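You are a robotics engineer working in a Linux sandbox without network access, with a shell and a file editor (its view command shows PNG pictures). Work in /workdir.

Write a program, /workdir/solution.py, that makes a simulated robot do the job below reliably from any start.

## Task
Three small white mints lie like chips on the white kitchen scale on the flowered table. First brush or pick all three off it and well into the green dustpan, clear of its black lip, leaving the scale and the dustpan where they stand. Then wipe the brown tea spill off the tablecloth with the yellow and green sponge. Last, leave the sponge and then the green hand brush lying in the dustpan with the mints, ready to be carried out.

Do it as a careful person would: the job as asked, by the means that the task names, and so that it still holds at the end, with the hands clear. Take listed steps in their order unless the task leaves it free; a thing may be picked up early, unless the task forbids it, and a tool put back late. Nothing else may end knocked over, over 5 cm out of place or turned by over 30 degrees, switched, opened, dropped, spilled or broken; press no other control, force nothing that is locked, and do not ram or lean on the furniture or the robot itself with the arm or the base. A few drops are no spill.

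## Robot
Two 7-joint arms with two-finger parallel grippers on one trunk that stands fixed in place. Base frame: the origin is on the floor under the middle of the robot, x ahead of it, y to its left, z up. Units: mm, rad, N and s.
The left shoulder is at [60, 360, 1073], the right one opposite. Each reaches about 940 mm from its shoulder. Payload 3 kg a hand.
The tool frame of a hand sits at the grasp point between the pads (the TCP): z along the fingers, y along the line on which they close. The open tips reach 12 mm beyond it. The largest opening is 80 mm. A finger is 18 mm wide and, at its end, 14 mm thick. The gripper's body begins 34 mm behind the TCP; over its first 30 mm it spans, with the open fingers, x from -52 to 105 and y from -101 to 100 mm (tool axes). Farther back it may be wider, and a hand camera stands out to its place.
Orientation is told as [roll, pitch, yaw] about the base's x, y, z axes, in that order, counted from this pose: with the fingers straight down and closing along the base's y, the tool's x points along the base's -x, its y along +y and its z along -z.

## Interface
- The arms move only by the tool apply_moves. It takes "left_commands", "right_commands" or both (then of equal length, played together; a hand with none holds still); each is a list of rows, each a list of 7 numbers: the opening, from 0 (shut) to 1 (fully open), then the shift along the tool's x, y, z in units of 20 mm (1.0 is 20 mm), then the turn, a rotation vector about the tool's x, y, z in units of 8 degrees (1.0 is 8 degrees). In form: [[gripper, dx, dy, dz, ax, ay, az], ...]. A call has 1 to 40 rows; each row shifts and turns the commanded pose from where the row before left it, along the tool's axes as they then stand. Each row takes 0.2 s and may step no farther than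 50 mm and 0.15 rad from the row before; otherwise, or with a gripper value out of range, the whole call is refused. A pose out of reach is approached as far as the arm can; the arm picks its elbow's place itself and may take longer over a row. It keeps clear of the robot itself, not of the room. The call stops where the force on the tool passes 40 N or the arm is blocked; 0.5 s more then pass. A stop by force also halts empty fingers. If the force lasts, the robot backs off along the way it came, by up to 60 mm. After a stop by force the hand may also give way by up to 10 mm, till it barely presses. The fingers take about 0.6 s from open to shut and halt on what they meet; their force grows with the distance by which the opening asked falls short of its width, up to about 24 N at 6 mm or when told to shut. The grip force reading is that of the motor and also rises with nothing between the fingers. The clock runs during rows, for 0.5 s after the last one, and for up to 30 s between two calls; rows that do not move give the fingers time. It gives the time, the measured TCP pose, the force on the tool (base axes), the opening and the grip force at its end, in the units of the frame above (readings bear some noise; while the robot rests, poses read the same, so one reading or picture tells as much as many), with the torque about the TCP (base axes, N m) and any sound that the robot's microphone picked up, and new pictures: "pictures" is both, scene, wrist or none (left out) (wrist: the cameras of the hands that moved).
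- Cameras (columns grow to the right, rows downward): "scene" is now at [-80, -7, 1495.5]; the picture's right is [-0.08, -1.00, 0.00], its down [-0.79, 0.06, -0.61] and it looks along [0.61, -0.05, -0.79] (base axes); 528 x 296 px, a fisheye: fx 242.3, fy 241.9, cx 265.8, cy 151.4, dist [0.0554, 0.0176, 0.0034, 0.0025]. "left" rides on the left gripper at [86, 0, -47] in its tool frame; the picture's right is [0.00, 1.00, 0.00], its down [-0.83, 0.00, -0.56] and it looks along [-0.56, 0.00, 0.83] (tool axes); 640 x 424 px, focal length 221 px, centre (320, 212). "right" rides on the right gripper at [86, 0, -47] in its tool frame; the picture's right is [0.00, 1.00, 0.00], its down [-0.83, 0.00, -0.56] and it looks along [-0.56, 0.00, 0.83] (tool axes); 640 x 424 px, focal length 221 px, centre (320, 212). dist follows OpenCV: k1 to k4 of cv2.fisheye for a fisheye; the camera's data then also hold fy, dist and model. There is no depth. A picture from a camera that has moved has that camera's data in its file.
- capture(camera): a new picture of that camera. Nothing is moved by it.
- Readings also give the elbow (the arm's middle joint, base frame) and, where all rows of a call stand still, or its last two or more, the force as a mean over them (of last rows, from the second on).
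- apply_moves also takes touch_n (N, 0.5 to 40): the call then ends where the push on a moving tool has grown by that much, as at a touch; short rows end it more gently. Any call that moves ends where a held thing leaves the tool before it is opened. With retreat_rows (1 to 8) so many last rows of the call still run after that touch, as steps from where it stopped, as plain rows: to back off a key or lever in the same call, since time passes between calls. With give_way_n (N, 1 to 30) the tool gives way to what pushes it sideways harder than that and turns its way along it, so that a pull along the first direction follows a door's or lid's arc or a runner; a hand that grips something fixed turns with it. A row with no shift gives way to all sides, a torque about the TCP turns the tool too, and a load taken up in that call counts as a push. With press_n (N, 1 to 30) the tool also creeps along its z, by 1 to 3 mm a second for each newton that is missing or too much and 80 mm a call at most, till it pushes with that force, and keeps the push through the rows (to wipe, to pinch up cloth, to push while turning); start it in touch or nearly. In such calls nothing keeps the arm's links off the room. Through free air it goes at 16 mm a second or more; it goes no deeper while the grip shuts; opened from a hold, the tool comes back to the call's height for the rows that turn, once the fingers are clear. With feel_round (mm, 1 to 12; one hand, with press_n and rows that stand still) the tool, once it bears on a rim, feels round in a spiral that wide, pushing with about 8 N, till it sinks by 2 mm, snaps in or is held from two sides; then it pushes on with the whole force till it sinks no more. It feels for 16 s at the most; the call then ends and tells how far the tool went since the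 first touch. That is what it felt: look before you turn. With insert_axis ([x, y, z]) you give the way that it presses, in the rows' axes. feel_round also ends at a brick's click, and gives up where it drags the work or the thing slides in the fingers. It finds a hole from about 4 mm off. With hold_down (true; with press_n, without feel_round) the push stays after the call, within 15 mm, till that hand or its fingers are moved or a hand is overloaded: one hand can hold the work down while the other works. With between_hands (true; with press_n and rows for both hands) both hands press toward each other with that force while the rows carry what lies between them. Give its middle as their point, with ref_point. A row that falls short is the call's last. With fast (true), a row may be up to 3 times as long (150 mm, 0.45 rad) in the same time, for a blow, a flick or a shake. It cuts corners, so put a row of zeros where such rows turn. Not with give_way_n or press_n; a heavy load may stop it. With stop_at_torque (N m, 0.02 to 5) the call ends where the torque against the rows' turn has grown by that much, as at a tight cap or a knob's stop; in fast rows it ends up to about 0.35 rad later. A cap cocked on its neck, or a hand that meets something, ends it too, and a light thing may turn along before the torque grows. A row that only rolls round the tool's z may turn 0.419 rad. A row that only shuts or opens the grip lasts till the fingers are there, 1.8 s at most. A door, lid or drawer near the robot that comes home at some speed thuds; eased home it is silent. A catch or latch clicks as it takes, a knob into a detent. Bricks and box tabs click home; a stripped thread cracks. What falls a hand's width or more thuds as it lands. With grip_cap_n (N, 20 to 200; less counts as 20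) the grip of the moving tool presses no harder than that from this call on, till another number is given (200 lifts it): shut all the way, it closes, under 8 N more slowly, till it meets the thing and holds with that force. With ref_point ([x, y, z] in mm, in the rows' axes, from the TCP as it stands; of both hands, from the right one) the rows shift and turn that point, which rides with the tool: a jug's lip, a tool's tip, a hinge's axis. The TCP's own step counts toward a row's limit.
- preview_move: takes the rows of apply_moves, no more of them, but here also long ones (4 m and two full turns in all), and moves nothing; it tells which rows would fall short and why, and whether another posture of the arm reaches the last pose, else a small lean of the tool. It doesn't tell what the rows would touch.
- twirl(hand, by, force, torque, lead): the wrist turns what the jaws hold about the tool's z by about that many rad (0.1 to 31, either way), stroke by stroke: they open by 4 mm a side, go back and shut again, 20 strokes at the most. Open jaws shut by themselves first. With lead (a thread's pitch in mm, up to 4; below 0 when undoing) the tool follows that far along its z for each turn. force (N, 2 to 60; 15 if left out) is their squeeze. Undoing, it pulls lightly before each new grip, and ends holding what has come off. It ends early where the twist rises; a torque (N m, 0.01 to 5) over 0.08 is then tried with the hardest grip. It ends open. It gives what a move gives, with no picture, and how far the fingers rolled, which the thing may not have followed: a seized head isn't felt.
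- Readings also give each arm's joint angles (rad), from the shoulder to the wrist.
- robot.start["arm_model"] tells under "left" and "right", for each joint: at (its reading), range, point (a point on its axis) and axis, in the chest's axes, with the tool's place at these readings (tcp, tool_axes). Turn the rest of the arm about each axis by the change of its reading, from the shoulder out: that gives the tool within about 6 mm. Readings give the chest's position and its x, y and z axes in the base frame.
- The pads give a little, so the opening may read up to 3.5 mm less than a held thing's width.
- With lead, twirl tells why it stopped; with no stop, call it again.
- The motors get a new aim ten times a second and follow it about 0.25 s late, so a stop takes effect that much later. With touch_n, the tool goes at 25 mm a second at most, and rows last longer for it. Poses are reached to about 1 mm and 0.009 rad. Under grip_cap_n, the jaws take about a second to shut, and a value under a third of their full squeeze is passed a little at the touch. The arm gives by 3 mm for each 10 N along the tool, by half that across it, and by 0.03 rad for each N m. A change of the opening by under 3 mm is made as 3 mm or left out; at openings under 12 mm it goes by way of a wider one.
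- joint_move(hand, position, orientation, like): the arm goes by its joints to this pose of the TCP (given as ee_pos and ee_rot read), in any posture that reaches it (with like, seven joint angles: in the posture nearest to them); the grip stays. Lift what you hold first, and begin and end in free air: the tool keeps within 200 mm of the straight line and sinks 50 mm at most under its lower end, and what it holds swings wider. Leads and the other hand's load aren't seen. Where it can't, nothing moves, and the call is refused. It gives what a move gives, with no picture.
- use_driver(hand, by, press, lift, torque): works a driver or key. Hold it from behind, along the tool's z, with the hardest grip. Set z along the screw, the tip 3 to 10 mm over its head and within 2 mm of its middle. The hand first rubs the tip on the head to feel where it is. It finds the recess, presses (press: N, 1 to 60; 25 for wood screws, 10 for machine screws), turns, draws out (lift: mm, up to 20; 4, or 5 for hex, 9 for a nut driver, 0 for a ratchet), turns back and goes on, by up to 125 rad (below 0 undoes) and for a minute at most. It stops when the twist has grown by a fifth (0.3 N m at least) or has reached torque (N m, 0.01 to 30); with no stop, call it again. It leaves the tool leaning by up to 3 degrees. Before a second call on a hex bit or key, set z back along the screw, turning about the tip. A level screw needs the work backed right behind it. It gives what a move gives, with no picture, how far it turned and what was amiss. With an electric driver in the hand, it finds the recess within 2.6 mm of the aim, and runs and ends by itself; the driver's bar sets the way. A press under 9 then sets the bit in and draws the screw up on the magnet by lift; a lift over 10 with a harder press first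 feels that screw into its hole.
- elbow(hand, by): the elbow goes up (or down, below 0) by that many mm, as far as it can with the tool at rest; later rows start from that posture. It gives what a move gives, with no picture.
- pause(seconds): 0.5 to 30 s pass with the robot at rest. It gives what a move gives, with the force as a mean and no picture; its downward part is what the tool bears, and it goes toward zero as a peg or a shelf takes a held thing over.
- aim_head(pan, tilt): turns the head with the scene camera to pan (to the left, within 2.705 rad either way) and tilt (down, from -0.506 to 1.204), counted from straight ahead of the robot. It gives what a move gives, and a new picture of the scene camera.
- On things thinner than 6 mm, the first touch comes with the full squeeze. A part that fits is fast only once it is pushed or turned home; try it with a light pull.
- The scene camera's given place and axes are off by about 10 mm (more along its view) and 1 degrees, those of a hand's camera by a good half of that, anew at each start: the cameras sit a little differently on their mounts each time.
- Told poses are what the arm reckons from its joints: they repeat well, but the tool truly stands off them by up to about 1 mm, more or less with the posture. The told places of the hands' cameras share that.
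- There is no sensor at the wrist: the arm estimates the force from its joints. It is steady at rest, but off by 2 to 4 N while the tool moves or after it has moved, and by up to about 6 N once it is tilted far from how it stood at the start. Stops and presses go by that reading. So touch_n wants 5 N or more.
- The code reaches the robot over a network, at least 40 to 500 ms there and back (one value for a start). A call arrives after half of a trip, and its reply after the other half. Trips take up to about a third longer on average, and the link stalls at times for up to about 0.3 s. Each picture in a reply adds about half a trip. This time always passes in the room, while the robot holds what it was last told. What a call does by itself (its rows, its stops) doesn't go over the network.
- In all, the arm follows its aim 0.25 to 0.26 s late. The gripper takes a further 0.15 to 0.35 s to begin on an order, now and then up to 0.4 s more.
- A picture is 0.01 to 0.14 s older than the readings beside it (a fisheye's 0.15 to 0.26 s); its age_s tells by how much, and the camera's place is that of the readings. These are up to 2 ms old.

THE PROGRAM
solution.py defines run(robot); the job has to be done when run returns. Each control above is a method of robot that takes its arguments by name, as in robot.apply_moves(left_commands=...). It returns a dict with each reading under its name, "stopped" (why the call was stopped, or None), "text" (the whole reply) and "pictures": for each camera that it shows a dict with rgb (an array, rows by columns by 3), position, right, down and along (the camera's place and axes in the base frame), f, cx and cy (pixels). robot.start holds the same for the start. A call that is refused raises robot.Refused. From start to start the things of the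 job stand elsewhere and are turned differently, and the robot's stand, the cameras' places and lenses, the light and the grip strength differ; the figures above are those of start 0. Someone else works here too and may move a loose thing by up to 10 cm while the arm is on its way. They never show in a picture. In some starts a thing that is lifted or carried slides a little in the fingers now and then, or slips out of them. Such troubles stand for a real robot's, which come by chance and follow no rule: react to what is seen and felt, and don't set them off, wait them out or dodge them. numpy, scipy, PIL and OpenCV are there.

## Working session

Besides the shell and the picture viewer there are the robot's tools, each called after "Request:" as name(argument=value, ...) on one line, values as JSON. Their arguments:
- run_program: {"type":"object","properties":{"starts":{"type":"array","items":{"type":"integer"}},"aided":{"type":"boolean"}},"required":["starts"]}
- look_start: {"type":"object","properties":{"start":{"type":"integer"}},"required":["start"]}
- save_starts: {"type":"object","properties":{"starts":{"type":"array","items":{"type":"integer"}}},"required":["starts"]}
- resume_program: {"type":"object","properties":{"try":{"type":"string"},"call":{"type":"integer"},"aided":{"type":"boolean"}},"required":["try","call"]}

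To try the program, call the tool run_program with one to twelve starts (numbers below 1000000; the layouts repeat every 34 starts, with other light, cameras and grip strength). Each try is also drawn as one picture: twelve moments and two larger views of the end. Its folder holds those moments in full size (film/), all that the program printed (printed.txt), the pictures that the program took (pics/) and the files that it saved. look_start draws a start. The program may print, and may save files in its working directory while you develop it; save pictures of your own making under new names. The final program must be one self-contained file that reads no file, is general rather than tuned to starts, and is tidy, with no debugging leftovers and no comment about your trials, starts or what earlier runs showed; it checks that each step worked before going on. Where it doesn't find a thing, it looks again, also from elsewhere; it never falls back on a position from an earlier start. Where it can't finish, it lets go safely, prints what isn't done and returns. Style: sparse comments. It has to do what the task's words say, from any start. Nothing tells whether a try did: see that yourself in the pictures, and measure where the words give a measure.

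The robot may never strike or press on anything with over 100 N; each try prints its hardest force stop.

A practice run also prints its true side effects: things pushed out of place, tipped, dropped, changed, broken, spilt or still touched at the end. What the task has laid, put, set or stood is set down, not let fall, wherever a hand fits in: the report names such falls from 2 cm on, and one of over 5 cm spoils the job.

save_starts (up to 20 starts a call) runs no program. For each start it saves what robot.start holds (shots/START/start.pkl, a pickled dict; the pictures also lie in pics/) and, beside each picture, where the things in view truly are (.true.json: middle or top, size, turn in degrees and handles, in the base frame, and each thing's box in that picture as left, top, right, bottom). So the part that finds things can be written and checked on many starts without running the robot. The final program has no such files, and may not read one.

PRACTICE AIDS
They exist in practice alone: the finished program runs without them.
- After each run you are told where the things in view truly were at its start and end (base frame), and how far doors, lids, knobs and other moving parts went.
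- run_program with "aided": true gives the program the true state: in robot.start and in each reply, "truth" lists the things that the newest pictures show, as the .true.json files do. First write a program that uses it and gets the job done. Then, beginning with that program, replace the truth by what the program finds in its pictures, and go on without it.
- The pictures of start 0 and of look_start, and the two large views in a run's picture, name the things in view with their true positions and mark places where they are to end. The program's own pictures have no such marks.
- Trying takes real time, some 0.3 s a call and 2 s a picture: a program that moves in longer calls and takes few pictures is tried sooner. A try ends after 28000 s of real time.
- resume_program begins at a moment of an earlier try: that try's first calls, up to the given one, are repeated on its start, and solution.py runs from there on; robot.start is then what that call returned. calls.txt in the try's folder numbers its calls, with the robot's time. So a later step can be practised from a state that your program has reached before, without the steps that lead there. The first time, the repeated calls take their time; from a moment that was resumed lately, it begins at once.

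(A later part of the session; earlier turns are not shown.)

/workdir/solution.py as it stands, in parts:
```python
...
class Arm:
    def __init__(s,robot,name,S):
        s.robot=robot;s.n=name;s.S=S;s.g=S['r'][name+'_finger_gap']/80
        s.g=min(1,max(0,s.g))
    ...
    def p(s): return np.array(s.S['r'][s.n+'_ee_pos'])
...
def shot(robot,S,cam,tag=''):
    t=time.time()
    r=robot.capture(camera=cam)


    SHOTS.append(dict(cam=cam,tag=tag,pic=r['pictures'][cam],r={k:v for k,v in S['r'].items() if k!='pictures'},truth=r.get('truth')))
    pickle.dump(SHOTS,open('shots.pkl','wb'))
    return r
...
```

View /workdir/dev/m.png

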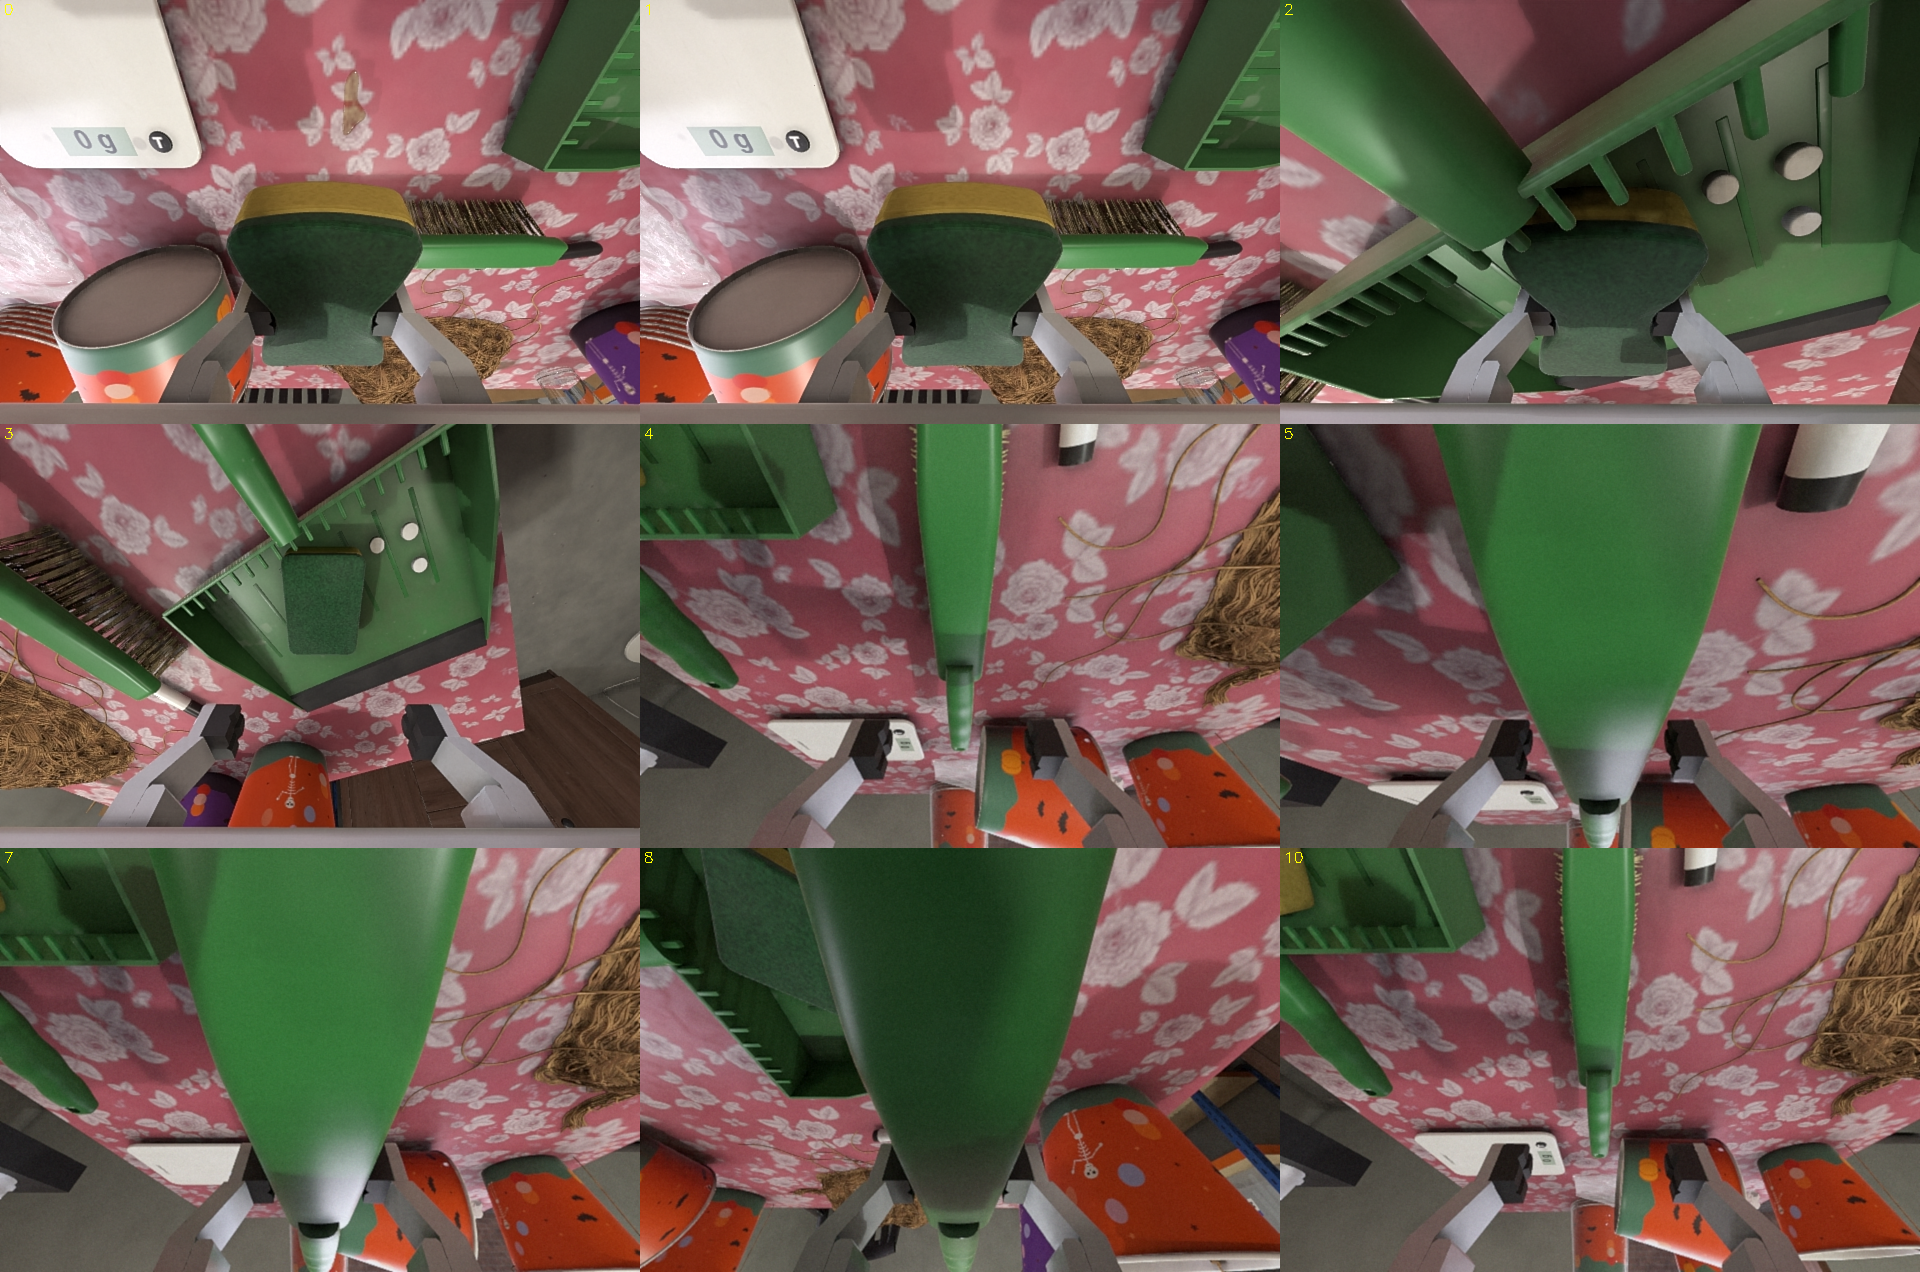

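```bash
cd /workdir; mkdir -p src; cat > src/a_core.py <<'E'
"""Put three mints in the dustpan, wipe up the tea, then leave the sponge and the brush in the pan.

Lengths are in mm and angles in degrees. Both hand cameras are first calibrated on the cloth's
pattern. The things are then found by fitting their shapes to colour maps, and every hand pose is
chosen by its clearance from those shapes.
"""
import itertools
from dataclasses import dataclass, replace

import cv2
import numpy as np
from scipy import ndimage
from scipy.optimize import least_squares
from scipy.spatial.transform import Rotation

OPEN = 80.0
TIP = 12.0
DOWN = np.diag([-1.0, 1.0, -1.0])
CAMERA = np.array([86.0, 0.0, -47.0])
CAMERA_LEAN = 34.3
UP = np.array([0.0, 0.0, 1.0])


class GiveUp(Exception):
    """A step cannot be finished."""


def wrap(angle):
    return (angle + 180.0) % 360.0 - 180.0


def turn(yaw):
    c, s = np.cos(np.radians(yaw)), np.sin(np.radians(yaw))
    return np.array([[c, -s, 0.0], [s, c, 0.0], [0.0, 0.0, 1.0]])


def heading(v):
    return float(np.degrees(np.arctan2(v[1], v[0])))


@dataclass(frozen=True)
class Pose:
    """A hand pose. The yaw is not wrapped; a positive pitch raises the hand's camera."""
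    at: np.ndarray
    yaw: float
    pitch: float = 0.0

    @property
    def axes(self):
        c, s = np.cos(np.radians(self.pitch)), np.sin(np.radians(self.pitch))
        return turn(self.yaw) @ DOWN @ np.array([[c, 0.0, s], [0.0, 1.0, 0.0], [-s, 0.0, c]])

    def world(self, points):
        return points @ self.axes.T + self.at

    def local(self, points):
        return (points - self.at) @ self.axes

    def level(self, z):
        return replace(self, at=np.array([self.at[0], self.at[1], z]))

    def raised(self, dz):
        return self.level(self.at[2] + dz)

    def toward(self, other, t):
        return Pose(self.at + t * (other.at - self.at), self.yaw + t * (other.yaw - self.yaw),
                    self.pitch + t * (other.pitch - self.pitch))


class Arm:
    def __init__(self, robot, name):
        self.robot, self.name, self.reading = robot, name, robot.start
        self.side = 1.0 if name == "left" else -1.0
        model = robot.start["arm_model"][name]
        joints, tcp = np.array(model["point"]), np.array(model["tcp"])
        tool_z = np.array(model["tool_axes"])[2]
        self.shoulder = joints[0] + robot.start["chest position"]
        self.span = np.linalg.norm(joints[3] - joints[0]) + np.linalg.norm(joints[4] - joints[3])
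        self.length = float((tcp - joints[5]) @ tool_z)
        self.crank = float(np.linalg.norm(tcp - joints[5] - self.length * tool_z))
        self.roll_range = np.degrees(model["range"][6])
        self.opening = OPEN
        self.mount = np.zeros(6)

    def read(self, key):
        return self.reading[f"{self.name}_{key}"]

    @property
    def gap(self):
        return self.read("finger_gap")

    @property
    def axes(self):
        return Rotation.from_euler("xyz", self.read("ee_rot")).as_matrix() @ DOWN

    @property
    def pose(self):
        at, axes = np.array(self.read("ee_pos")), self.axes
        by_joint = heading(at - self.shoulder) + self.side * np.degrees(self.read("joint angles")[6])
        yaw = by_joint + wrap(heading(axes[:, 1]) - 90.0 - by_joint)
        return Pose(at, yaw, float(np.degrees(np.arcsin(axes[2, 0]))))

    def slack(self, pose):
        """What is left of the arm's reach (mm) or of its wrist's roll (degrees), whichever is less."""
        axes = pose.axes
        to_flange = pose.at - self.length * axes[:, 2] - self.shoulder
        x, y, z = to_flange @ axes
        reach = self.span - np.hypot(np.hypot(x, y) - self.crank, z)
        rough = self.side * (pose.yaw - heading(to_flange))
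        roll = rough + wrap(self.side * heading((-x, -y)) - rough)
        return min(reach, roll - self.roll_range[0], self.roll_range[1] - roll)

    def rows(self, path, step):
        rows, last, axes = [], self.pose, self.axes
        at = last.at
        for goal in path:
            swing = np.hypot(goal.yaw - last.yaw, goal.pitch - last.pitch)
            count = int(max(np.linalg.norm(goal.at - last.at) / step, swing / 7.0)) + 1
            for k in range(1, count + 1):
                pose = last.toward(goal, k / count)
                spin = Rotation.from_matrix(axes.T @ pose.axes).as_rotvec(degrees=True)
                shift = (pose.at - at) @ axes
                rows.append([float(v) for v in (self.opening / OPEN, *shift / 20.0, *spin / 8.0)])
                at, axes = pose.at, pose.axes
            last = goal
        return rows

    def send(self, rows, **options):
        for first in range(0, len(rows), 40):
            commands = {f"{self.name}_commands": rows[first:first + 40]}
            self.reading = self.robot.apply_moves(**commands, **options)
            if self.reading["stopped"]:
                break
        return self.reading["stopped"]

    def move(self, *path, step=40.0, **options):
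        """Follow the path; returns why the arm stopped, or None."""
        return self.send(self.rows(path, step), **options)

    def arrived(self, goal, within=5.0):
        pose = self.pose
        return np.linalg.norm(pose.at - goal.at) < within and abs(pose.yaw - goal.yaw) < within

    def grip(self, opening):
        self.opening = float(np.clip(opening, 0.0, OPEN))
        self.send([[self.opening / OPEN] + [0.0] * 6])

    def look(self):
        return View(self, self.robot.capture(camera=self.name)["pictures"][self.name])

    def viewpoint(self, target, yaw, pitch, height):
        """A reachable pose at this height whose camera shows the target clear of the fingers."""
        pose = Pose(np.array([0.0, 0.0, height]), yaw, pitch)
        camera = pose.world(CAMERA)
        ahead = np.tan(np.radians(CAMERA_LEAN - pitch - 12.0)) * (camera[2] - target[2])
        at = target - camera - turn(yaw) @ (ahead, 0.0, 0.0)
        for _ in range(30):
            pose = replace(pose, at=np.array([at[0], at[1], height]))
            if self.slack(pose) > 15.0:
                break
            at = at + 0.02 * (self.shoulder - at)
            pose = replace(pose, yaw=pose.yaw + 0.03 * (-45.0 * self.side - pose.yaw))
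        return pose


E
cat > dev/e4.py <<'E'
import pickle
class View:
    def __init__(s,arm,pic): s.d=dict(arm=arm.name,pic=pic,gap=arm.gap,at=arm.pose.at,axes=arm.axes)
def run(robot):
    out=[]
    L,R=Arm(robot,'left'),Arm(robot,'right')
    T={}
    def look(a,tag):
        r=robot.capture(camera=a.name)
        d=View(a,r['pictures'][a.name]).d; d['tag']=tag; d['truth']=r['truth']; out.append(d)
        for t in r['truth']:
            if t['name']!='mint':
                if t['name'] in ('sponge','hand brush','dustpan','kitchen scale') and t['name'] in T and np.linalg.norm(np.array(t['centre'])-T[t['name']]['centre'])>4: print('MOVED',tag,t['name'],T[t['name']]['centre'],t['centre'])
                T[t['name']]=t
        m=[t['centre'] for t in r['truth'] if t['name']=='mint']
        if len(m)==3:
            if 'm' in T and np.abs(np.array(m)-T['m']).max()>3: print('MOVED',tag,T['m'],m)
            T['m']=m
    def go(a,*p):
        s=a.move(*p)
        q7=np.degrees(a.read('joint angles')[6])
        if s or not a.arrived(p[-1],3): print('MISS',a.name,p[-1],a.pose,s)
    for a in (L,R):
        d=View(a,robot.start['pictures'][a.name]).d; d['tag']='start'; d['truth']=robot.start['truth']; out.append(d)
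    park=lambda a: Pose(np.array([380,a.side*430,1080.]),0,0)
    go(R,park(R))
    c=np.array([600,130,750.])
    for yaw,pitch,h in ((0,28,1060),(-110,12,1000),(70,25,980),(-30,-5,990)):
        go(L,L.viewpoint(c,yaw,pitch,h)); look(L,'survey')
    b=np.array(T['hand brush']['centre']); 
    go(L,L.viewpoint(b,0,10,930)); look(L,'brush')
    go(L,L.viewpoint(b,-90,10,930)); look(L,'brush')
    y=wrap(T['hand brush']['yaw']); y=y-180 if y>0 else y
    go(L,Pose(np.array([*b[:2],870])+turn(T['hand brush']['yaw'])@(35,0,0),y,-10)); look(L,'brush hover')
    s=np.array(T['sponge']['centre'])
    go(L,L.pose.level(930),L.viewpoint(s,-90,20,920)); look(L,'sponge')
    go(L,L.viewpoint(s,0,20,900)); look(L,'sponge')
    go(L,Pose(np.array([*s[:2],840]),0,0)); look(L,'sponge hover')
    go(L,L.pose.level(980),park(L))
    c=np.array([600,-170,750.])
    go(R,R.viewpoint(c,0,25,1040)); look(R,'survey')
    c=np.array(T['kitchen scale']['centre'])
    for yaw,pitch in ((-55,28),(170,20),(60,3)):
        go(R,R.viewpoint(c,yaw,pitch,910)); look(R,'scale')
    R.opening=40
    for k,m in enumerate(T['m']):
        go(R,Pose(np.array([*m[:2],825]),(60,110,10)[k],0)); look(R,'mint hover')
    go(R,R.pose.level(900)); look(R,'end')
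    pickle.dump(out,open('views.pkl','wb'))
E
cat src/a_core.py dev/e4.py > solution.py
python3 - <<'E'
import pickle,sys,numpy as np,types
sys.path.insert(0,'.')
import solution as S
class Rb: start=pickle.load(open('shots/0/start.pkl','rb'))
for n in('left','right'):
    a=S.Arm(Rb,n); print(a.shoulder,a.span,a.length,a.crank,a.pose,a.slack(a.pose), np.degrees(a.read('joint angles')[6]), a.roll_range)
    print([round(a.slack(S.Pose(a.pose.at,y)),1) for y in range(-240,241,40)])
print(a.viewpoint(np.array([620,-260,759.]),170,20,910), S.Arm(Rb,'left').slack(S.Pose(np.array([800,45,803.]),-90,-10)))
E
```

```text
[  60.1  360.  1072.8] 719.2819927937145 206.97195 88.07943847492415 Pose(at=array([ 525.3,  105.8, 1064.2]), yaw=np.float64(0.11459155902616303), pitch=0.0) 90.23171626150312 28.476002418001915 [-209.00010676  118.9998963 ]
[np.float64(-2.3), np.float64(37.7), np.float64(77.7), np.float64(117.7), np.float64(157.7), np.float64(130.3), np.float64(90.3), np.float64(50.3), np.float64(10.3), np.float64(-29.7), np.float64(-69.7), np.float64(-109.7), np.float64(-149.7)]
[  60.1 -360.  1072.8] 719.3069499039159 207.03512 88.05450553351685 Pose(at=array([ 423.8, -313.6, 1041.2]), yaw=np.float64(-5.329070518200751e-15), pitch=0.0) 111.72950869986838 4.984732817638162 [-209.00010676  118.9998963 ]
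[np.float64(-128.3), np.float64(-88.3), np.float64(-48.3), np.float64(-8.3), np.float64(31.7), np.float64(71.7), np.float64(111.7), np.float64(151.7), np.float64(136.3), np.float64(96.3), np.float64(56.3), np.float64(16.3), np.float64(-23.7)]
Pose(at=array([ 565.1279077 , -250.32456964,  910.        ]), yaw=170, pitch=20) 12.821782323921525
```

Request:
run_program(starts=[1,4,5,6,10,11,12,13,16,34], aided=true)

```text
start 1: the program ran to its end; ended at 62 s after 38 calls; force stops 0; side effects: sponge was laid on the spill, not wiped over it; picture: runs/006_start1/film.png
truly, at the start (base frame, mm): mint middle [506.0, -288.0, 771.0], turned -46.0 degrees; dustpan middle [550.0, 192.0, 782.0], turned 90.0 degrees; mint middle [481.0, -175.0, 771.0], turned -128.0 degrees; mint middle [553.0, -135.0, 771.0], turned 148.0 degrees; sponge middle [491.0, -46.0, 766.0]; hand brush middle [750.0, 59.0, 789.0], turned 90.0 degrees; kitchen scale middle [570.0, -210.0, 759.0], turned 90.0 degrees; tied handle middle [772.0, 464.0, 836.0]; marker pen middle [800.0, 240.0, 759.0], turned 102.0 degrees; finished bucket middle [770.0, 465.0, 825.0], turned 160.0 degrees; kitchen scale tare button middle [656.0, -155.0, 769.0], slid to -0.0 (shut 0.0, open 2.0); single paper bucket middle [853.0, -192.0, 824.0], turned 100.0 degrees; plastic bag middle [784.0, -416.0, 760.0]; paper bucket middle [748.0, -600.0, 840.0], turned 90.0 degrees; paper bucket middle [748.0, -600.0, 832.0], turned 30.0 degrees; paper bucket middle [748.0, -600.0, 824.0], turned 105.0 degrees
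truly, at the end (base frame, mm): mint middle [506.0, -288.0, 771.0], turned -46.0 degrees; dustpan middle [550.0, 192.0, 782.0], turned 90.0 degrees; mint middle [481.0, -175.0, 771.0], turned -128.0 degrees; mint middle [553.0, -135.0, 771.0], turned 148.0 degrees; sponge middle [491.0, -46.0, 766.0]; hand brush middle [750.0, 59.0, 789.0], turned 90.0 degrees; kitchen scale middle [570.0, -210.0, 759.0], turned 90.0 degrees; kitchen scale tare button middle [656.0, -155.0, 769.0], slid to -0.0 (shut 0.0, open 2.0); single paper bucket middle [853.0, -192.0, 824.0], turned 100.0 degrees; plastic bag middle [784.0, -416.0, 760.0]
truly, parts that move: kitchen scale tare button slides from 0 (shut) to 2 (open) mm: -0 at the start, -0 to -0 on the way, -0 at the end
MISS left Pose(at=array([ 380.,  430., 1080.]), yaw=0, pitch=0) Pose(at=array([ 381.9,  427.7, 1081.3]), yaw=np.float64(-0.0005729621878245439), pitch=0.11459155902616465) None

start 4: the program ran to its end; ended at 67 s after 38 calls; force stops 0; side effects: sponge was laid on the spill, not wiped over it; picture: runs/006_start4/film.png
truly, at the start (base frame, mm): mint middle [556.0, -315.0, 771.0], turned -61.0 degrees; dustpan middle [600.0, 142.0, 782.0], turned 90.0 degrees; mint middle [659.0, -314.0, 771.0], turned 175.0 degrees; mint middle [561.0, -221.0, 771.0], turned 136.0 degrees; sponge middle [488.0, -100.0, 766.0]; hand brush middle [780.0, 111.0, 789.0], turned 94.0 degrees; kitchen scale middle [620.0, -260.0, 759.0], turned 90.0 degrees; kitchen scale tare button middle [706.0, -205.0, 769.0], slid to -0.0 (shut 0.0, open 2.0)
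truly, at the end (base frame, mm): mint middle [556.0, -315.0, 771.0], turned -61.0 degrees; dustpan middle [600.0, 142.0, 782.0], turned 90.0 degrees; mint middle [659.0, -314.0, 771.0], turned 175.0 degrees; mint middle [561.0, -221.0, 771.0], turned 136.0 degrees; sponge middle [488.0, -100.0, 766.0]; hand brush middle [780.0, 111.0, 789.0], turned 94.0 degrees; kitchen scale middle [620.0, -260.0, 759.0], turned 90.0 degrees; kitchen scale tare button middle [706.0, -205.0, 769.0], slid to -0.0 (shut 0.0, open 2.0); single paper bucket middle [903.0, -241.0, 824.0], turned 101.0 degrees; plastic bag middle [834.0, -465.0, 760.0]
truly, parts that move: kitchen scale tare button slides from 0 (shut) to 2 (open) mm: -0 at the start, -0 to -0 on the way, -0 at the end

start 5: the program ran to its end; ended at 80 s after 38 calls; force stops 0; side effects: sponge was laid on the spill, not wiped over it; picture: runs/006_start5/film.png
truly, at the start (base frame, mm): mint middle [439.0, -146.0, 771.0], turned -56.0 degrees; dustpan middle [500.0, 192.0, 782.0], turned 90.0 degrees; mint middle [569.0, -243.0, 771.0], turned 2.0 degrees; mint middle [523.0, -246.0, 771.0], turned -166.0 degrees; sponge middle [455.0, -52.0, 766.0]; hand brush middle [678.0, 130.0, 789.0], turned -87.0 degrees; kitchen scale tare button middle [606.0, -155.0, 769.0], slid to -0.0 (shut 0.0, open 2.0); kitchen scale middle [520.0, -210.0, 759.0], turned 90.0 degrees; single paper bucket middle [803.0, -191.0, 824.0], turned 101.0 degrees; plastic bag middle [734.0, -415.0, 760.0]; paper bucket middle [698.0, -600.0, 840.0], turned 90.0 degrees; paper bucket middle [698.0, -600.0, 832.0], turned 30.0 degrees; paper bucket middle [698.0, -600.0, 824.0], turned 105.0 degrees;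 packing sleeve middle [698.0, -600.0, 845.0]; marker pen middle [750.0, 240.0, 759.0], turned 102.0 degrees; tied handle middle [722.0, 465.0, 836.0]
truly, at the end (base frame, mm): mint middle [434.0, -223.0, 771.0], turned -52.0 degrees; dustpan middle [500.0, 192.0, 782.0], turned 90.0 degrees; mint middle [569.0, -243.0, 771.0], turned 2.0 degrees; mint middle [523.0, -246.0, 771.0], turned -166.0 degrees; sponge middle [455.0, -52.0, 766.0]; hand brush middle [678.0, 130.0, 789.0], turned -87.0 degrees; kitchen scale middle [520.0, -210.0, 759.0], turned 90.0 degrees; kitchen scale tare button middle [606.0, -155.0, 769.0], slid to -0.0 (shut 0.0, open 2.0); single paper bucket middle [803.0, -191.0, 824.0], turned 101.0 degrees; plastic bag middle [734.0, -415.0, 760.0]; paper bucket middle [698.0, -600.0, 840.0], turned 90.0 degrees; paper bucket middle [698.0, -600.0, 832.0], turned 30.0 degrees; paper bucket middle [698.0, -600.0, 824.0], turned 105.0 degrees; packing sleeve middle [698.0, -600.0, 845.0]; finished bucket middle [720.0, 465.0, 825.0], turned 160.0 degrees
truly, parts that move: kitchen scale tare button slides from 0 (shut) to 2 (open) mm: -0 at the start, -0 to -0 on the way, -0 at the end
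MISS left Pose(at=array([ 380.,  430., 1080.]), yaw=0, pitch=0) Pose(at=array([ 383.6,  428.7, 1081.2]), yaw=np.float64(-0.0008594425655026328), pitch=0.17188733853924695) None
MOVED mint hover [[439.0, -146.0, 771.0], [569.0, -243.0, 771.0], [523.0, -246.0, 771.0]] [[434.0, -223.0, 771.0], [569.0, -243.0, 771.0], [523.0, -246.0, 771.0]]

start 6: the program ran to its end; ended at 72 s after 38 calls; force stops 0; side effects: sponge was laid on the spill, not wiped over it; picture: runs/006_start6/film.png
truly, at the start (base frame, mm): mint middle [485.0, -336.0, 771.0], turned -83.0 degrees; dustpan middle [550.0, 142.0, 782.0], turned 90.0 degrees; mint middle [625.0, -182.0, 771.0], turned -56.0 degrees; mint middle [489.0, -241.0, 771.0], turned -119.0 degrees; sponge middle [458.0, -106.0, 766.0]; hand brush middle [727.0, 54.0, 789.0], turned 84.0 degrees; kitchen scale middle [570.0, -260.0, 759.0], turned 90.0 degrees; kitchen scale tare button middle [656.0, -205.0, 769.0], slid to -0.0 (shut 0.0, open 2.0); paper bucket middle [748.0, -650.0, 840.0], turned 90.0 degrees; paper bucket middle [748.0, -650.0, 832.0], turned 30.0 degrees; paper bucket middle [748.0, -650.0, 824.0], turned 105.0 degrees
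truly, at the end (base frame, mm): mint middle [485.0, -336.0, 771.0], turned -83.0 degrees; dustpan middle [550.0, 142.0, 782.0], turned 90.0 degrees; mint middle [625.0, -182.0, 771.0], turned -56.0 degrees; mint middle [489.0, -241.0, 771.0], turned -119.0 degrees; sponge middle [458.0, -106.0, 766.0]; hand brush middle [727.0, 54.0, 789.0], turned 84.0 degrees; kitchen scale middle [570.0, -260.0, 759.0], turned 90.0 degrees; kitchen scale tare button middle [656.0, -205.0, 769.0], slid to -0.0 (shut 0.0, open 2.0); single paper bucket middle [853.0, -242.0, 824.0], turned 100.0 degrees; plastic bag middle [784.0, -466.0, 760.0]
truly, parts that move: kitchen scale tare button slides from 0 (shut) to 2 (open) mm: -0 at the start, -0 to -0 on the way, -0 at the end
MISS left Pose(at=array([ 380.,  430., 1080.]), yaw=0, pitch=0) Pose(at=array([ 376.9,  429.1, 1079.2]), yaw=np.float64(0.22717776543589707), pitch=-0.40107045659157625) None

start 10: the program ran to its end; ended at 64 s after 38 calls; force stops 0; side effects: sponge was laid on the spill, not wiped over it; picture: runs/006_start10/film.png
truly, at the start (base frame, mm): mint middle [556.0, -140.0, 771.0], turned 169.0 degrees; dustpan middle [500.0, 192.0, 782.0], turned 90.0 degrees; mint middle [509.0, -136.0, 771.0], turned -121.0 degrees; mint middle [564.0, -287.0, 771.0], turned 60.0 degrees; sponge middle [420.0, -30.0, 766.0]; hand brush middle [700.0, 60.0, 789.0], turned 90.0 degrees; kitchen scale middle [520.0, -210.0, 759.0], turned 90.0 degrees; kitchen scale tare button middle [606.0, -155.0, 769.0], slid to -0.0 (shut 0.0, open 2.0); single paper bucket middle [803.0, -191.0, 824.0], turned 101.0 degrees; marker pen middle [750.0, 240.0, 759.0], turned 102.0 degrees;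 plastic bag middle [734.0, -415.0, 760.0]; tied handle middle [722.0, 465.0, 836.0]; long loose string middle [876.0, 156.0, 766.0]; long loose string middle [887.0, 174.0, 762.0]; finished bucket middle [720.0, 465.0, 825.0], turned 160.0 degrees; paper bucket middle [698.0, -600.0, 840.0], turned 90.0 degrees
truly, at the end (base frame, mm): mint middle [556.0, -140.0, 771.0], turned 169.0 degrees; dustpan middle [500.0, 192.0, 782.0], turned 90.0 degrees; mint middle [509.0, -136.0, 771.0], turned -121.0 degrees; mint middle [564.0, -287.0, 771.0], turned 60.0 degrees; sponge middle [420.0, -30.0, 766.0]; hand brush middle [700.0, 60.0, 789.0], turned 90.0 degrees; kitchen scale middle [520.0, -210.0, 759.0], turned 90.0 degrees; kitchen scale tare button middle [606.0, -155.0, 769.0], slid to -0.0 (shut 0.0, open 2.0); single paper bucket middle [803.0, -191.0, 824.0], turned 101.0 degrees; plastic bag middle [734.0, -415.0, 760.0]; paper bucket middle [698.0, -600.0, 840.0], turned 90.0 degrees; paper bucket middle [698.0, -600.0, 832.0], turned 30.0 degrees; paper bucket middle [698.0, -600.0, 824.0], turned 105.0 degrees; packing sleeve middle [698.0, -600.0, 845.0]; paper bucket middle [945.0, -488.0, 865.0], turned 90.0 degrees; paper bucket middle [945.0, -488.0, 857.0], turned 30.0 degrees
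truly, parts that move: kitchen scale tare button slides from 0 (shut) to 2 (open) mm: -0 at the start, -0 to -0 on the way, -0 at the end
MISS right Pose(at=array([ 675.47825729, -170.        , 1040.        ]), yaw=0, pitch=25) Pose(at=array([ 676.1, -170.3, 1036.1]), yaw=np.float64(-0.06450323655160517), pitch=25.496621883321634) None

start 11: the program ran to its end; ended at 73 s after 38 calls; force stops 0; side effects: sponge was laid on the spill, not wiped over it; picture: runs/006_start11/film.png
truly, at the start (base frame, mm): mint middle [537.0, -103.0, 771.0], turned 87.0 degrees; dustpan middle [600.0, 242.0, 782.0], turned 90.0 degrees; mint middle [621.0, -217.0, 771.0], turned 173.0 degrees; mint middle [616.0, -154.0, 771.0], turned 28.0 degrees; sponge middle [543.0, 4.0, 766.0]; hand brush middle [800.0, 110.0, 789.0], turned 90.0 degrees; kitchen scale middle [620.0, -160.0, 759.0], turned 90.0 degrees; kitchen scale tare button middle [706.0, -105.0, 769.0], slid to -0.0 (shut 0.0, open 2.0)
truly, at the end (base frame, mm): mint middle [537.0, -103.0, 771.0], turned 87.0 degrees; dustpan middle [600.0, 242.0, 782.0], turned 90.0 degrees; mint middle [621.0, -217.0, 771.0], turned 173.0 degrees; mint middle [616.0, -154.0, 771.0], turned 28.0 degrees; sponge middle [543.0, 4.0, 766.0]; hand brush middle [800.0, 110.0, 789.0], turned 90.0 degrees; kitchen scale middle [620.0, -160.0, 759.0], turned 90.0 degrees; kitchen scale tare button middle [706.0, -105.0, 769.0], slid to -0.0 (shut 0.0, open 2.0); single paper bucket middle [903.0, -141.0, 824.0], turned 101.0 degrees; plastic bag middle [834.0, -365.0, 760.0]; paper bucket middle [798.0, -550.0, 840.0], turned 90.0 degrees; paper bucket middle [798.0, -550.0, 832.0], turned 30.0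 degrees; paper bucket middle [798.0, -550.0, 824.0], turned 105.0 degrees; packing sleeve middle [798.0, -550.0, 845.0]
truly, parts that move: kitchen scale tare button slides from 0 (shut) to 2 (open) mm: -0 at the start, -0 to -0 on the way, -0 at the end

start 12: the program ran to its end; ended at 66 s after 38 calls; force stops 0; side effects: sponge was laid on the spill, not wiped over it; picture: runs/006_start12/film.png
truly, at the start (base frame, mm): mint middle [557.0, -202.0, 771.0], turned -140.0 degrees; dustpan middle [550.0, 192.0, 782.0], turned 90.0 degrees; mint middle [475.0, -284.0, 771.0], turned -68.0 degrees; mint middle [607.0, -212.0, 771.0], turned -73.0 degrees; sponge middle [505.0, -60.0, 766.0]; hand brush middle [730.0, 194.0, 789.0], turned -85.0 degrees; kitchen scale middle [570.0, -210.0, 759.0], turned 90.0 degrees; marker pen middle [800.0, 240.0, 759.0], turned 102.0 degrees; kitchen scale tare button middle [656.0, -155.0, 769.0], slid to -0.0 (shut 0.0, open 2.0); tied handle middle [772.0, 465.0, 836.0]; long loose string middle [926.0, 156.0, 766.0]; finished bucket middle [770.0, 465.0, 825.0], turned 160.0 degrees; long loose string middle [937.0, 174.0, 762.0]; long loose string middle [928.0, 78.0, 760.0]; single paper bucket middle [853.0, -191.0, 824.0], turned 101.0 degrees; plastic bag middle [784.0, -415.0, 760.0]
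truly, at the end (base frame, mm): mint middle [493.0, -254.0, 771.0], turned -136.0 degrees; dustpan middle [550.0, 192.0, 782.0], turned 90.0 degrees; mint middle [607.0, -212.0, 771.0], turned -73.0 degrees; sponge middle [505.0, -60.0, 766.0]; hand brush middle [730.0, 194.0, 789.0], turned -85.0 degrees; kitchen scale middle [570.0, -210.0, 759.0], turned 90.0 degrees; kitchen scale tare button middle [656.0, -155.0, 769.0], slid to -0.0 (shut 0.0, open 2.0); single paper bucket middle [853.0, -191.0, 824.0], turned 101.0 degrees; plastic bag middle [784.0, -415.0, 760.0]; paper bucket middle [748.0, -600.0, 840.0], turned 90.0 degrees; paper bucket middle [748.0, -600.0, 832.0], turned 30.0 degrees; paper bucket middle [748.0, -600.0, 824.0], turned 105.0 degrees; packing sleeve middle [748.0, -600.0, 845.0]
truly, parts that move: kitchen scale tare button slides from 0 (shut) to 2 (open) mm: -0 at the start, -0 to -0 on the way, -0 at the end
MOVED mint hover [[557.0, -202.0, 771.0], [475.0, -284.0, 771.0], [607.0, -212.0, 771.0]] [[504.0, -245.0, 771.0], [475.0, -284.0, 771.0], [607.0, -212.0, 771.0]]
MOVED mint hover [[504.0, -245.0, 771.0], [475.0, -284.0, 771.0], [607.0, -212.0, 771.0]] [[493.0, -254.0, 771.0], [475.0, -284.0, 771.0], [607.0, -212.0, 771.0]]

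start 13: the program ran to its end; ended at 66 s after 38 calls; force stops 0; side effects: sponge was laid on the spill, not wiped over it; picture: runs/006_start13/film.png
truly, at the start (base frame, mm): mint middle [530.0, -201.0, 771.0], turned -131.0 degrees; dustpan middle [550.0, 192.0, 782.0], turned 90.0 degrees; mint middle [543.0, -286.0, 771.0], turned -69.0 degrees; mint middle [545.0, -136.0, 771.0], turned 50.0 degrees; sponge middle [532.0, -51.0, 766.0]; hand brush middle [733.0, 121.0, 789.0], turned -86.0 degrees; kitchen scale middle [570.0, -210.0, 759.0], turned 90.0 degrees; kitchen scale tare button middle [656.0, -155.0, 769.0], slid to -0.0 (shut 0.0, open 2.0); marker pen middle [800.0, 240.0, 759.0], turned 102.0 degrees; single paper bucket middle [853.0, -191.0, 824.0], turned 101.0 degrees; tied handle middle [772.0, 465.0, 836.0]; plastic bag middle [784.0, -415.0, 760.0]; finished bucket middle [770.0, 465.0, 825.0], turned 160.0 degrees; long loose string middle [926.0, 156.0, 766.0]; paper bucket middle [748.0, -600.0, 840.0], turned 90.0 degrees; paper bucket middle [748.0, -600.0, 832.0], turned 30.0 degrees
truly, at the end (base frame, mm): mint middle [530.0, -201.0, 771.0], turned -131.0 degrees; dustpan middle [550.0, 192.0, 782.0], turned 90.0 degrees; mint middle [543.0, -286.0, 771.0], turned -69.0 degrees; mint middle [545.0, -136.0, 771.0], turned 50.0 degrees; sponge middle [532.0, -51.0, 766.0]; hand brush middle [733.0, 121.0, 789.0], turned -86.0 degrees; kitchen scale middle [570.0, -210.0, 759.0], turned 90.0 degrees; kitchen scale tare button middle [656.0, -155.0, 769.0], slid to -0.0 (shut 0.0, open 2.0); single paper bucket middle [853.0, -191.0, 824.0], turned 101.0 degrees; plastic bag middle [784.0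, -415.0, 760.0]
truly, parts that move: kitchen scale tare button slides from 0 (shut) to 2 (open) mm: -0 at the start, -0 to -0 on the way, -0 at the end

start 16: the program ran to its end; ended at 72 s after 38 calls; force stops 0; side effects: sponge was laid on the spill, not wiped over it; picture: runs/006_start16/film.png
truly, at the start (base frame, mm): mint middle [453.0, -251.0, 771.0], turned 56.0 degrees; dustpan middle [500.0, 142.0, 782.0], turned 90.0 degrees; mint middle [482.0, -254.0, 771.0], turned 12.0 degrees; mint middle [475.0, -313.0, 771.0], turned 156.0 degrees; sponge middle [403.0, -92.0, 766.0]; hand brush middle [700.0, 10.0, 789.0], turned 90.0 degrees; kitchen scale middle [520.0, -260.0, 759.0], turned 90.0 degrees; marker pen middle [750.0, 190.0, 759.0], turned 102.0 degrees; kitchen scale tare button middle [606.0, -205.0, 769.0], slid to -0.0 (shut 0.0, open 2.0); single paper bucket middle [803.0, -241.0, 824.0], turned 101.0 degrees; tied handle middle [722.0, 415.0, 836.0]; long loose string middle [876.0, 106.0, 766.0]; finished bucket middle [720.0, 415.0, 825.0], turned 160.0 degrees; long loose string middle [887.0, 124.0, 762.0]; long loose string middle [878.0, 28.0, 760.0]; plastic bag middle [734.0, -465.0, 760.0]
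truly, at the end (base frame, mm): mint middle [453.0, -251.0, 771.0], turned 56.0 degrees; dustpan middle [500.0, 142.0, 782.0], turned 90.0 degrees; mint middle [482.0, -254.0, 771.0], turned 12.0 degrees; mint middle [475.0, -313.0, 771.0], turned 156.0 degrees; sponge middle [403.0, -92.0, 766.0]; hand brush middle [700.0, 10.0, 789.0], turned 90.0 degrees; kitchen scale middle [520.0, -260.0, 759.0], turned 90.0 degrees; kitchen scale tare button middle [606.0, -205.0, 769.0], slid to -0.0 (shut 0.0, open 2.0); single paper bucket middle [803.0, -241.0, 824.0], turned 101.0 degrees; plastic bag middle [734.0, -465.0, 760.0]; paper bucket middle [698.0, -650.0, 840.0], turned 90.0 degrees; paper bucket middle [698.0, -650.0, 832.0], turned 30.0 degrees; paper bucket middle [698.0, -650.0, 824.0], turned 105.0 degrees; packing sleeve middle [698.0, -650.0, 845.0]; finished bucket middle [720.0, 415.0, 825.0], turned 160.0 degrees
truly, parts that move: kitchen scale tare button slides from 0 (shut) to 2 (open) mm: -0 at the start, -0 to -0 on the way, -0 at the end

start 34: the program ran to its end; ended at 66 s after 38 calls; force stops 0; side effects: sponge was laid on the spill, not wiped over it; picture: runs/006_start34/film.png
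truly, at the start (base frame, mm): mint middle [644.0, -202.0, 771.0], turned 49.0 degrees; dustpan middle [600.0, 142.0, 782.0], turned 90.0 degrees; mint middle [654.0, -320.0, 771.0], turned -12.0 degrees; mint middle [530.0, -259.0, 771.0], turned -151.0 degrees; sponge middle [520.0, -80.0, 766.0]; hand brush middle [800.0, 10.0, 789.0], turned 90.0 degrees; kitchen scale middle [620.0, -260.0, 759.0], turned 90.0 degrees; kitchen scale tare button middle [706.0, -205.0, 769.0], slid to -0.0 (shut 0.0, open 2.0); plastic bag middle [834.0, -465.0, 760.0]; single paper bucket middle [903.0, -241.0, 824.0], turned 101.0 degrees; paper bucket middle [798.0, -650.0, 840.0], turned 90.0 degrees
truly, at the end (base frame, mm): mint middle [644.0, -202.0, 771.0], turned 49.0 degrees; dustpan middle [600.0, 142.0, 782.0], turned 90.0 degrees; mint middle [654.0, -320.0, 771.0], turned -12.0 degrees; mint middle [530.0, -259.0, 771.0], turned -151.0 degrees; sponge middle [520.0, -80.0, 766.0]; hand brush middle [800.0, 10.0, 789.0], turned 90.0 degrees; kitchen scale middle [620.0, -260.0, 759.0], turned 90.0 degrees; kitchen scale tare button middle [706.0, -205.0, 769.0], slid to -0.0 (shut 0.0, open 2.0); single paper bucket middle [903.0, -241.0, 824.0], turned 101.0 degrees; plastic bag middle [834.0, -465.0, 760.0]
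truly, parts that move: kitchen scale tare button slides from 0 (shut) to 2 (open) mm: -0 at the start, -0 to -0 on the way, -0 at the end
MISS left Pose(at=array([ 380.,  430., 1080.]), yaw=0, pitch=0) Pose(at=array([ 379. ,  427.7, 1083.3]), yaw=np.float64(0.1710851850590096), pitch=0.11459155902616468) None
```

```bash
cd /workdir; for d in $(ls -d runs/* | tail -10); do echo $d; cut -c1-330 $d/printed.txt; done
```

```text
runs/006_start1
MISS left Pose(at=array([ 380.,  430., 1080.]), yaw=0, pitch=0) Pose(at=array([ 381.9,  427.7, 1081.3]), yaw=np.float64(-0.0005729621878245439), pitch=0.11459155902616465) None
runs/006_start10
MISS right Pose(at=array([ 675.47825729, -170.        , 1040.        ]), yaw=0, pitch=25) Pose(at=array([ 676.1, -170.3, 1036.1]), yaw=np.float64(-0.06450323655160517), pitch=25.496621883321634) None
runs/006_start11
runs/006_start12
MOVED mint hover [[557.0, -202.0, 771.0], [475.0, -284.0, 771.0], [607.0, -212.0, 771.0]] [[504.0, -245.0, 771.0], [475.0, -284.0, 771.0], [607.0, -212.0, 771.0]]
MOVED mint hover [[504.0, -245.0, 771.0], [475.0, -284.0, 771.0], [607.0, -212.0, 771.0]] [[493.0, -254.0, 771.0], [475.0, -284.0, 771.0], [607.0, -212.0, 771.0]]
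runs/006_start13
runs/006_start16
runs/006_start34
MISS left Pose(at=array([ 380.,  430., 1080.]), yaw=0, pitch=0) Pose(at=array([ 379. ,  427.7, 1083.3]), yaw=np.float64(0.1710851850590096), pitch=0.11459155902616468) None
runs/006_start4
runs/006_start5
MISS left Pose(at=array([ 380.,  430., 1080.]), yaw=0, pitch=0) Pose(at=array([ 383.6,  428.7, 1081.2]), yaw=np.float64(-0.0008594425655026328), pitch=0.17188733853924695) None
MOVED mint hover [[439.0, -146.0, 771.0], [569.0, -243.0, 771.0], [523.0, -246.0, 771.0]] [[434.0, -223.0, 771.0], [569.0, -243.0, 771.0], [523.0, -246.0, 771.0]]
runs/006_start6
MISS left Pose(at=array([ 380.,  430., 1080.]), yaw=0, pitch=0) Pose(at=array([ 376.9,  429.1, 1079.2]), yaw=np.float64(0.22717776543589707), pitch=-0.40107045659157625) None
```

```bash
cd /workdir; cat > dev/vm.py <<'E'
import pickle,sys,cv2,numpy as np
# vm.py cols scale run:idx,idx ...
ims=[]
for a in sys.argv[3:]:
    d,ii=a.split(':'); S=pickle.load(open(f'runs/{d}/views.pkl','rb'))
    for i in ii.split(','):
        im=S[int(i)]['pic']['rgb'][...,::-1].copy(); cv2.putText(im,f"{d} {i} {S[int(i)].get('tag','')}",(3,16),0,.6,(0,255,255),2); ims.append(im)
c=int(sys.argv[1])
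while len(ims)%c: ims.append(ims[0]*0)
M=np.vstack([np.hstack(ims[i:i+c]) for i in range(0,len(ims),c)]); s=float(sys.argv[2])
cv2.imwrite('dev/m.png',cv2.resize(M,None,fx=s,fy=s,interpolation=cv2.INTER_AREA))
E
python3 dev/vm.py 4 0.75 006_start13:2,3,4,5,6,7,8,9,10,11,12,13,14,15,16,17
```

```text
(no output)
```

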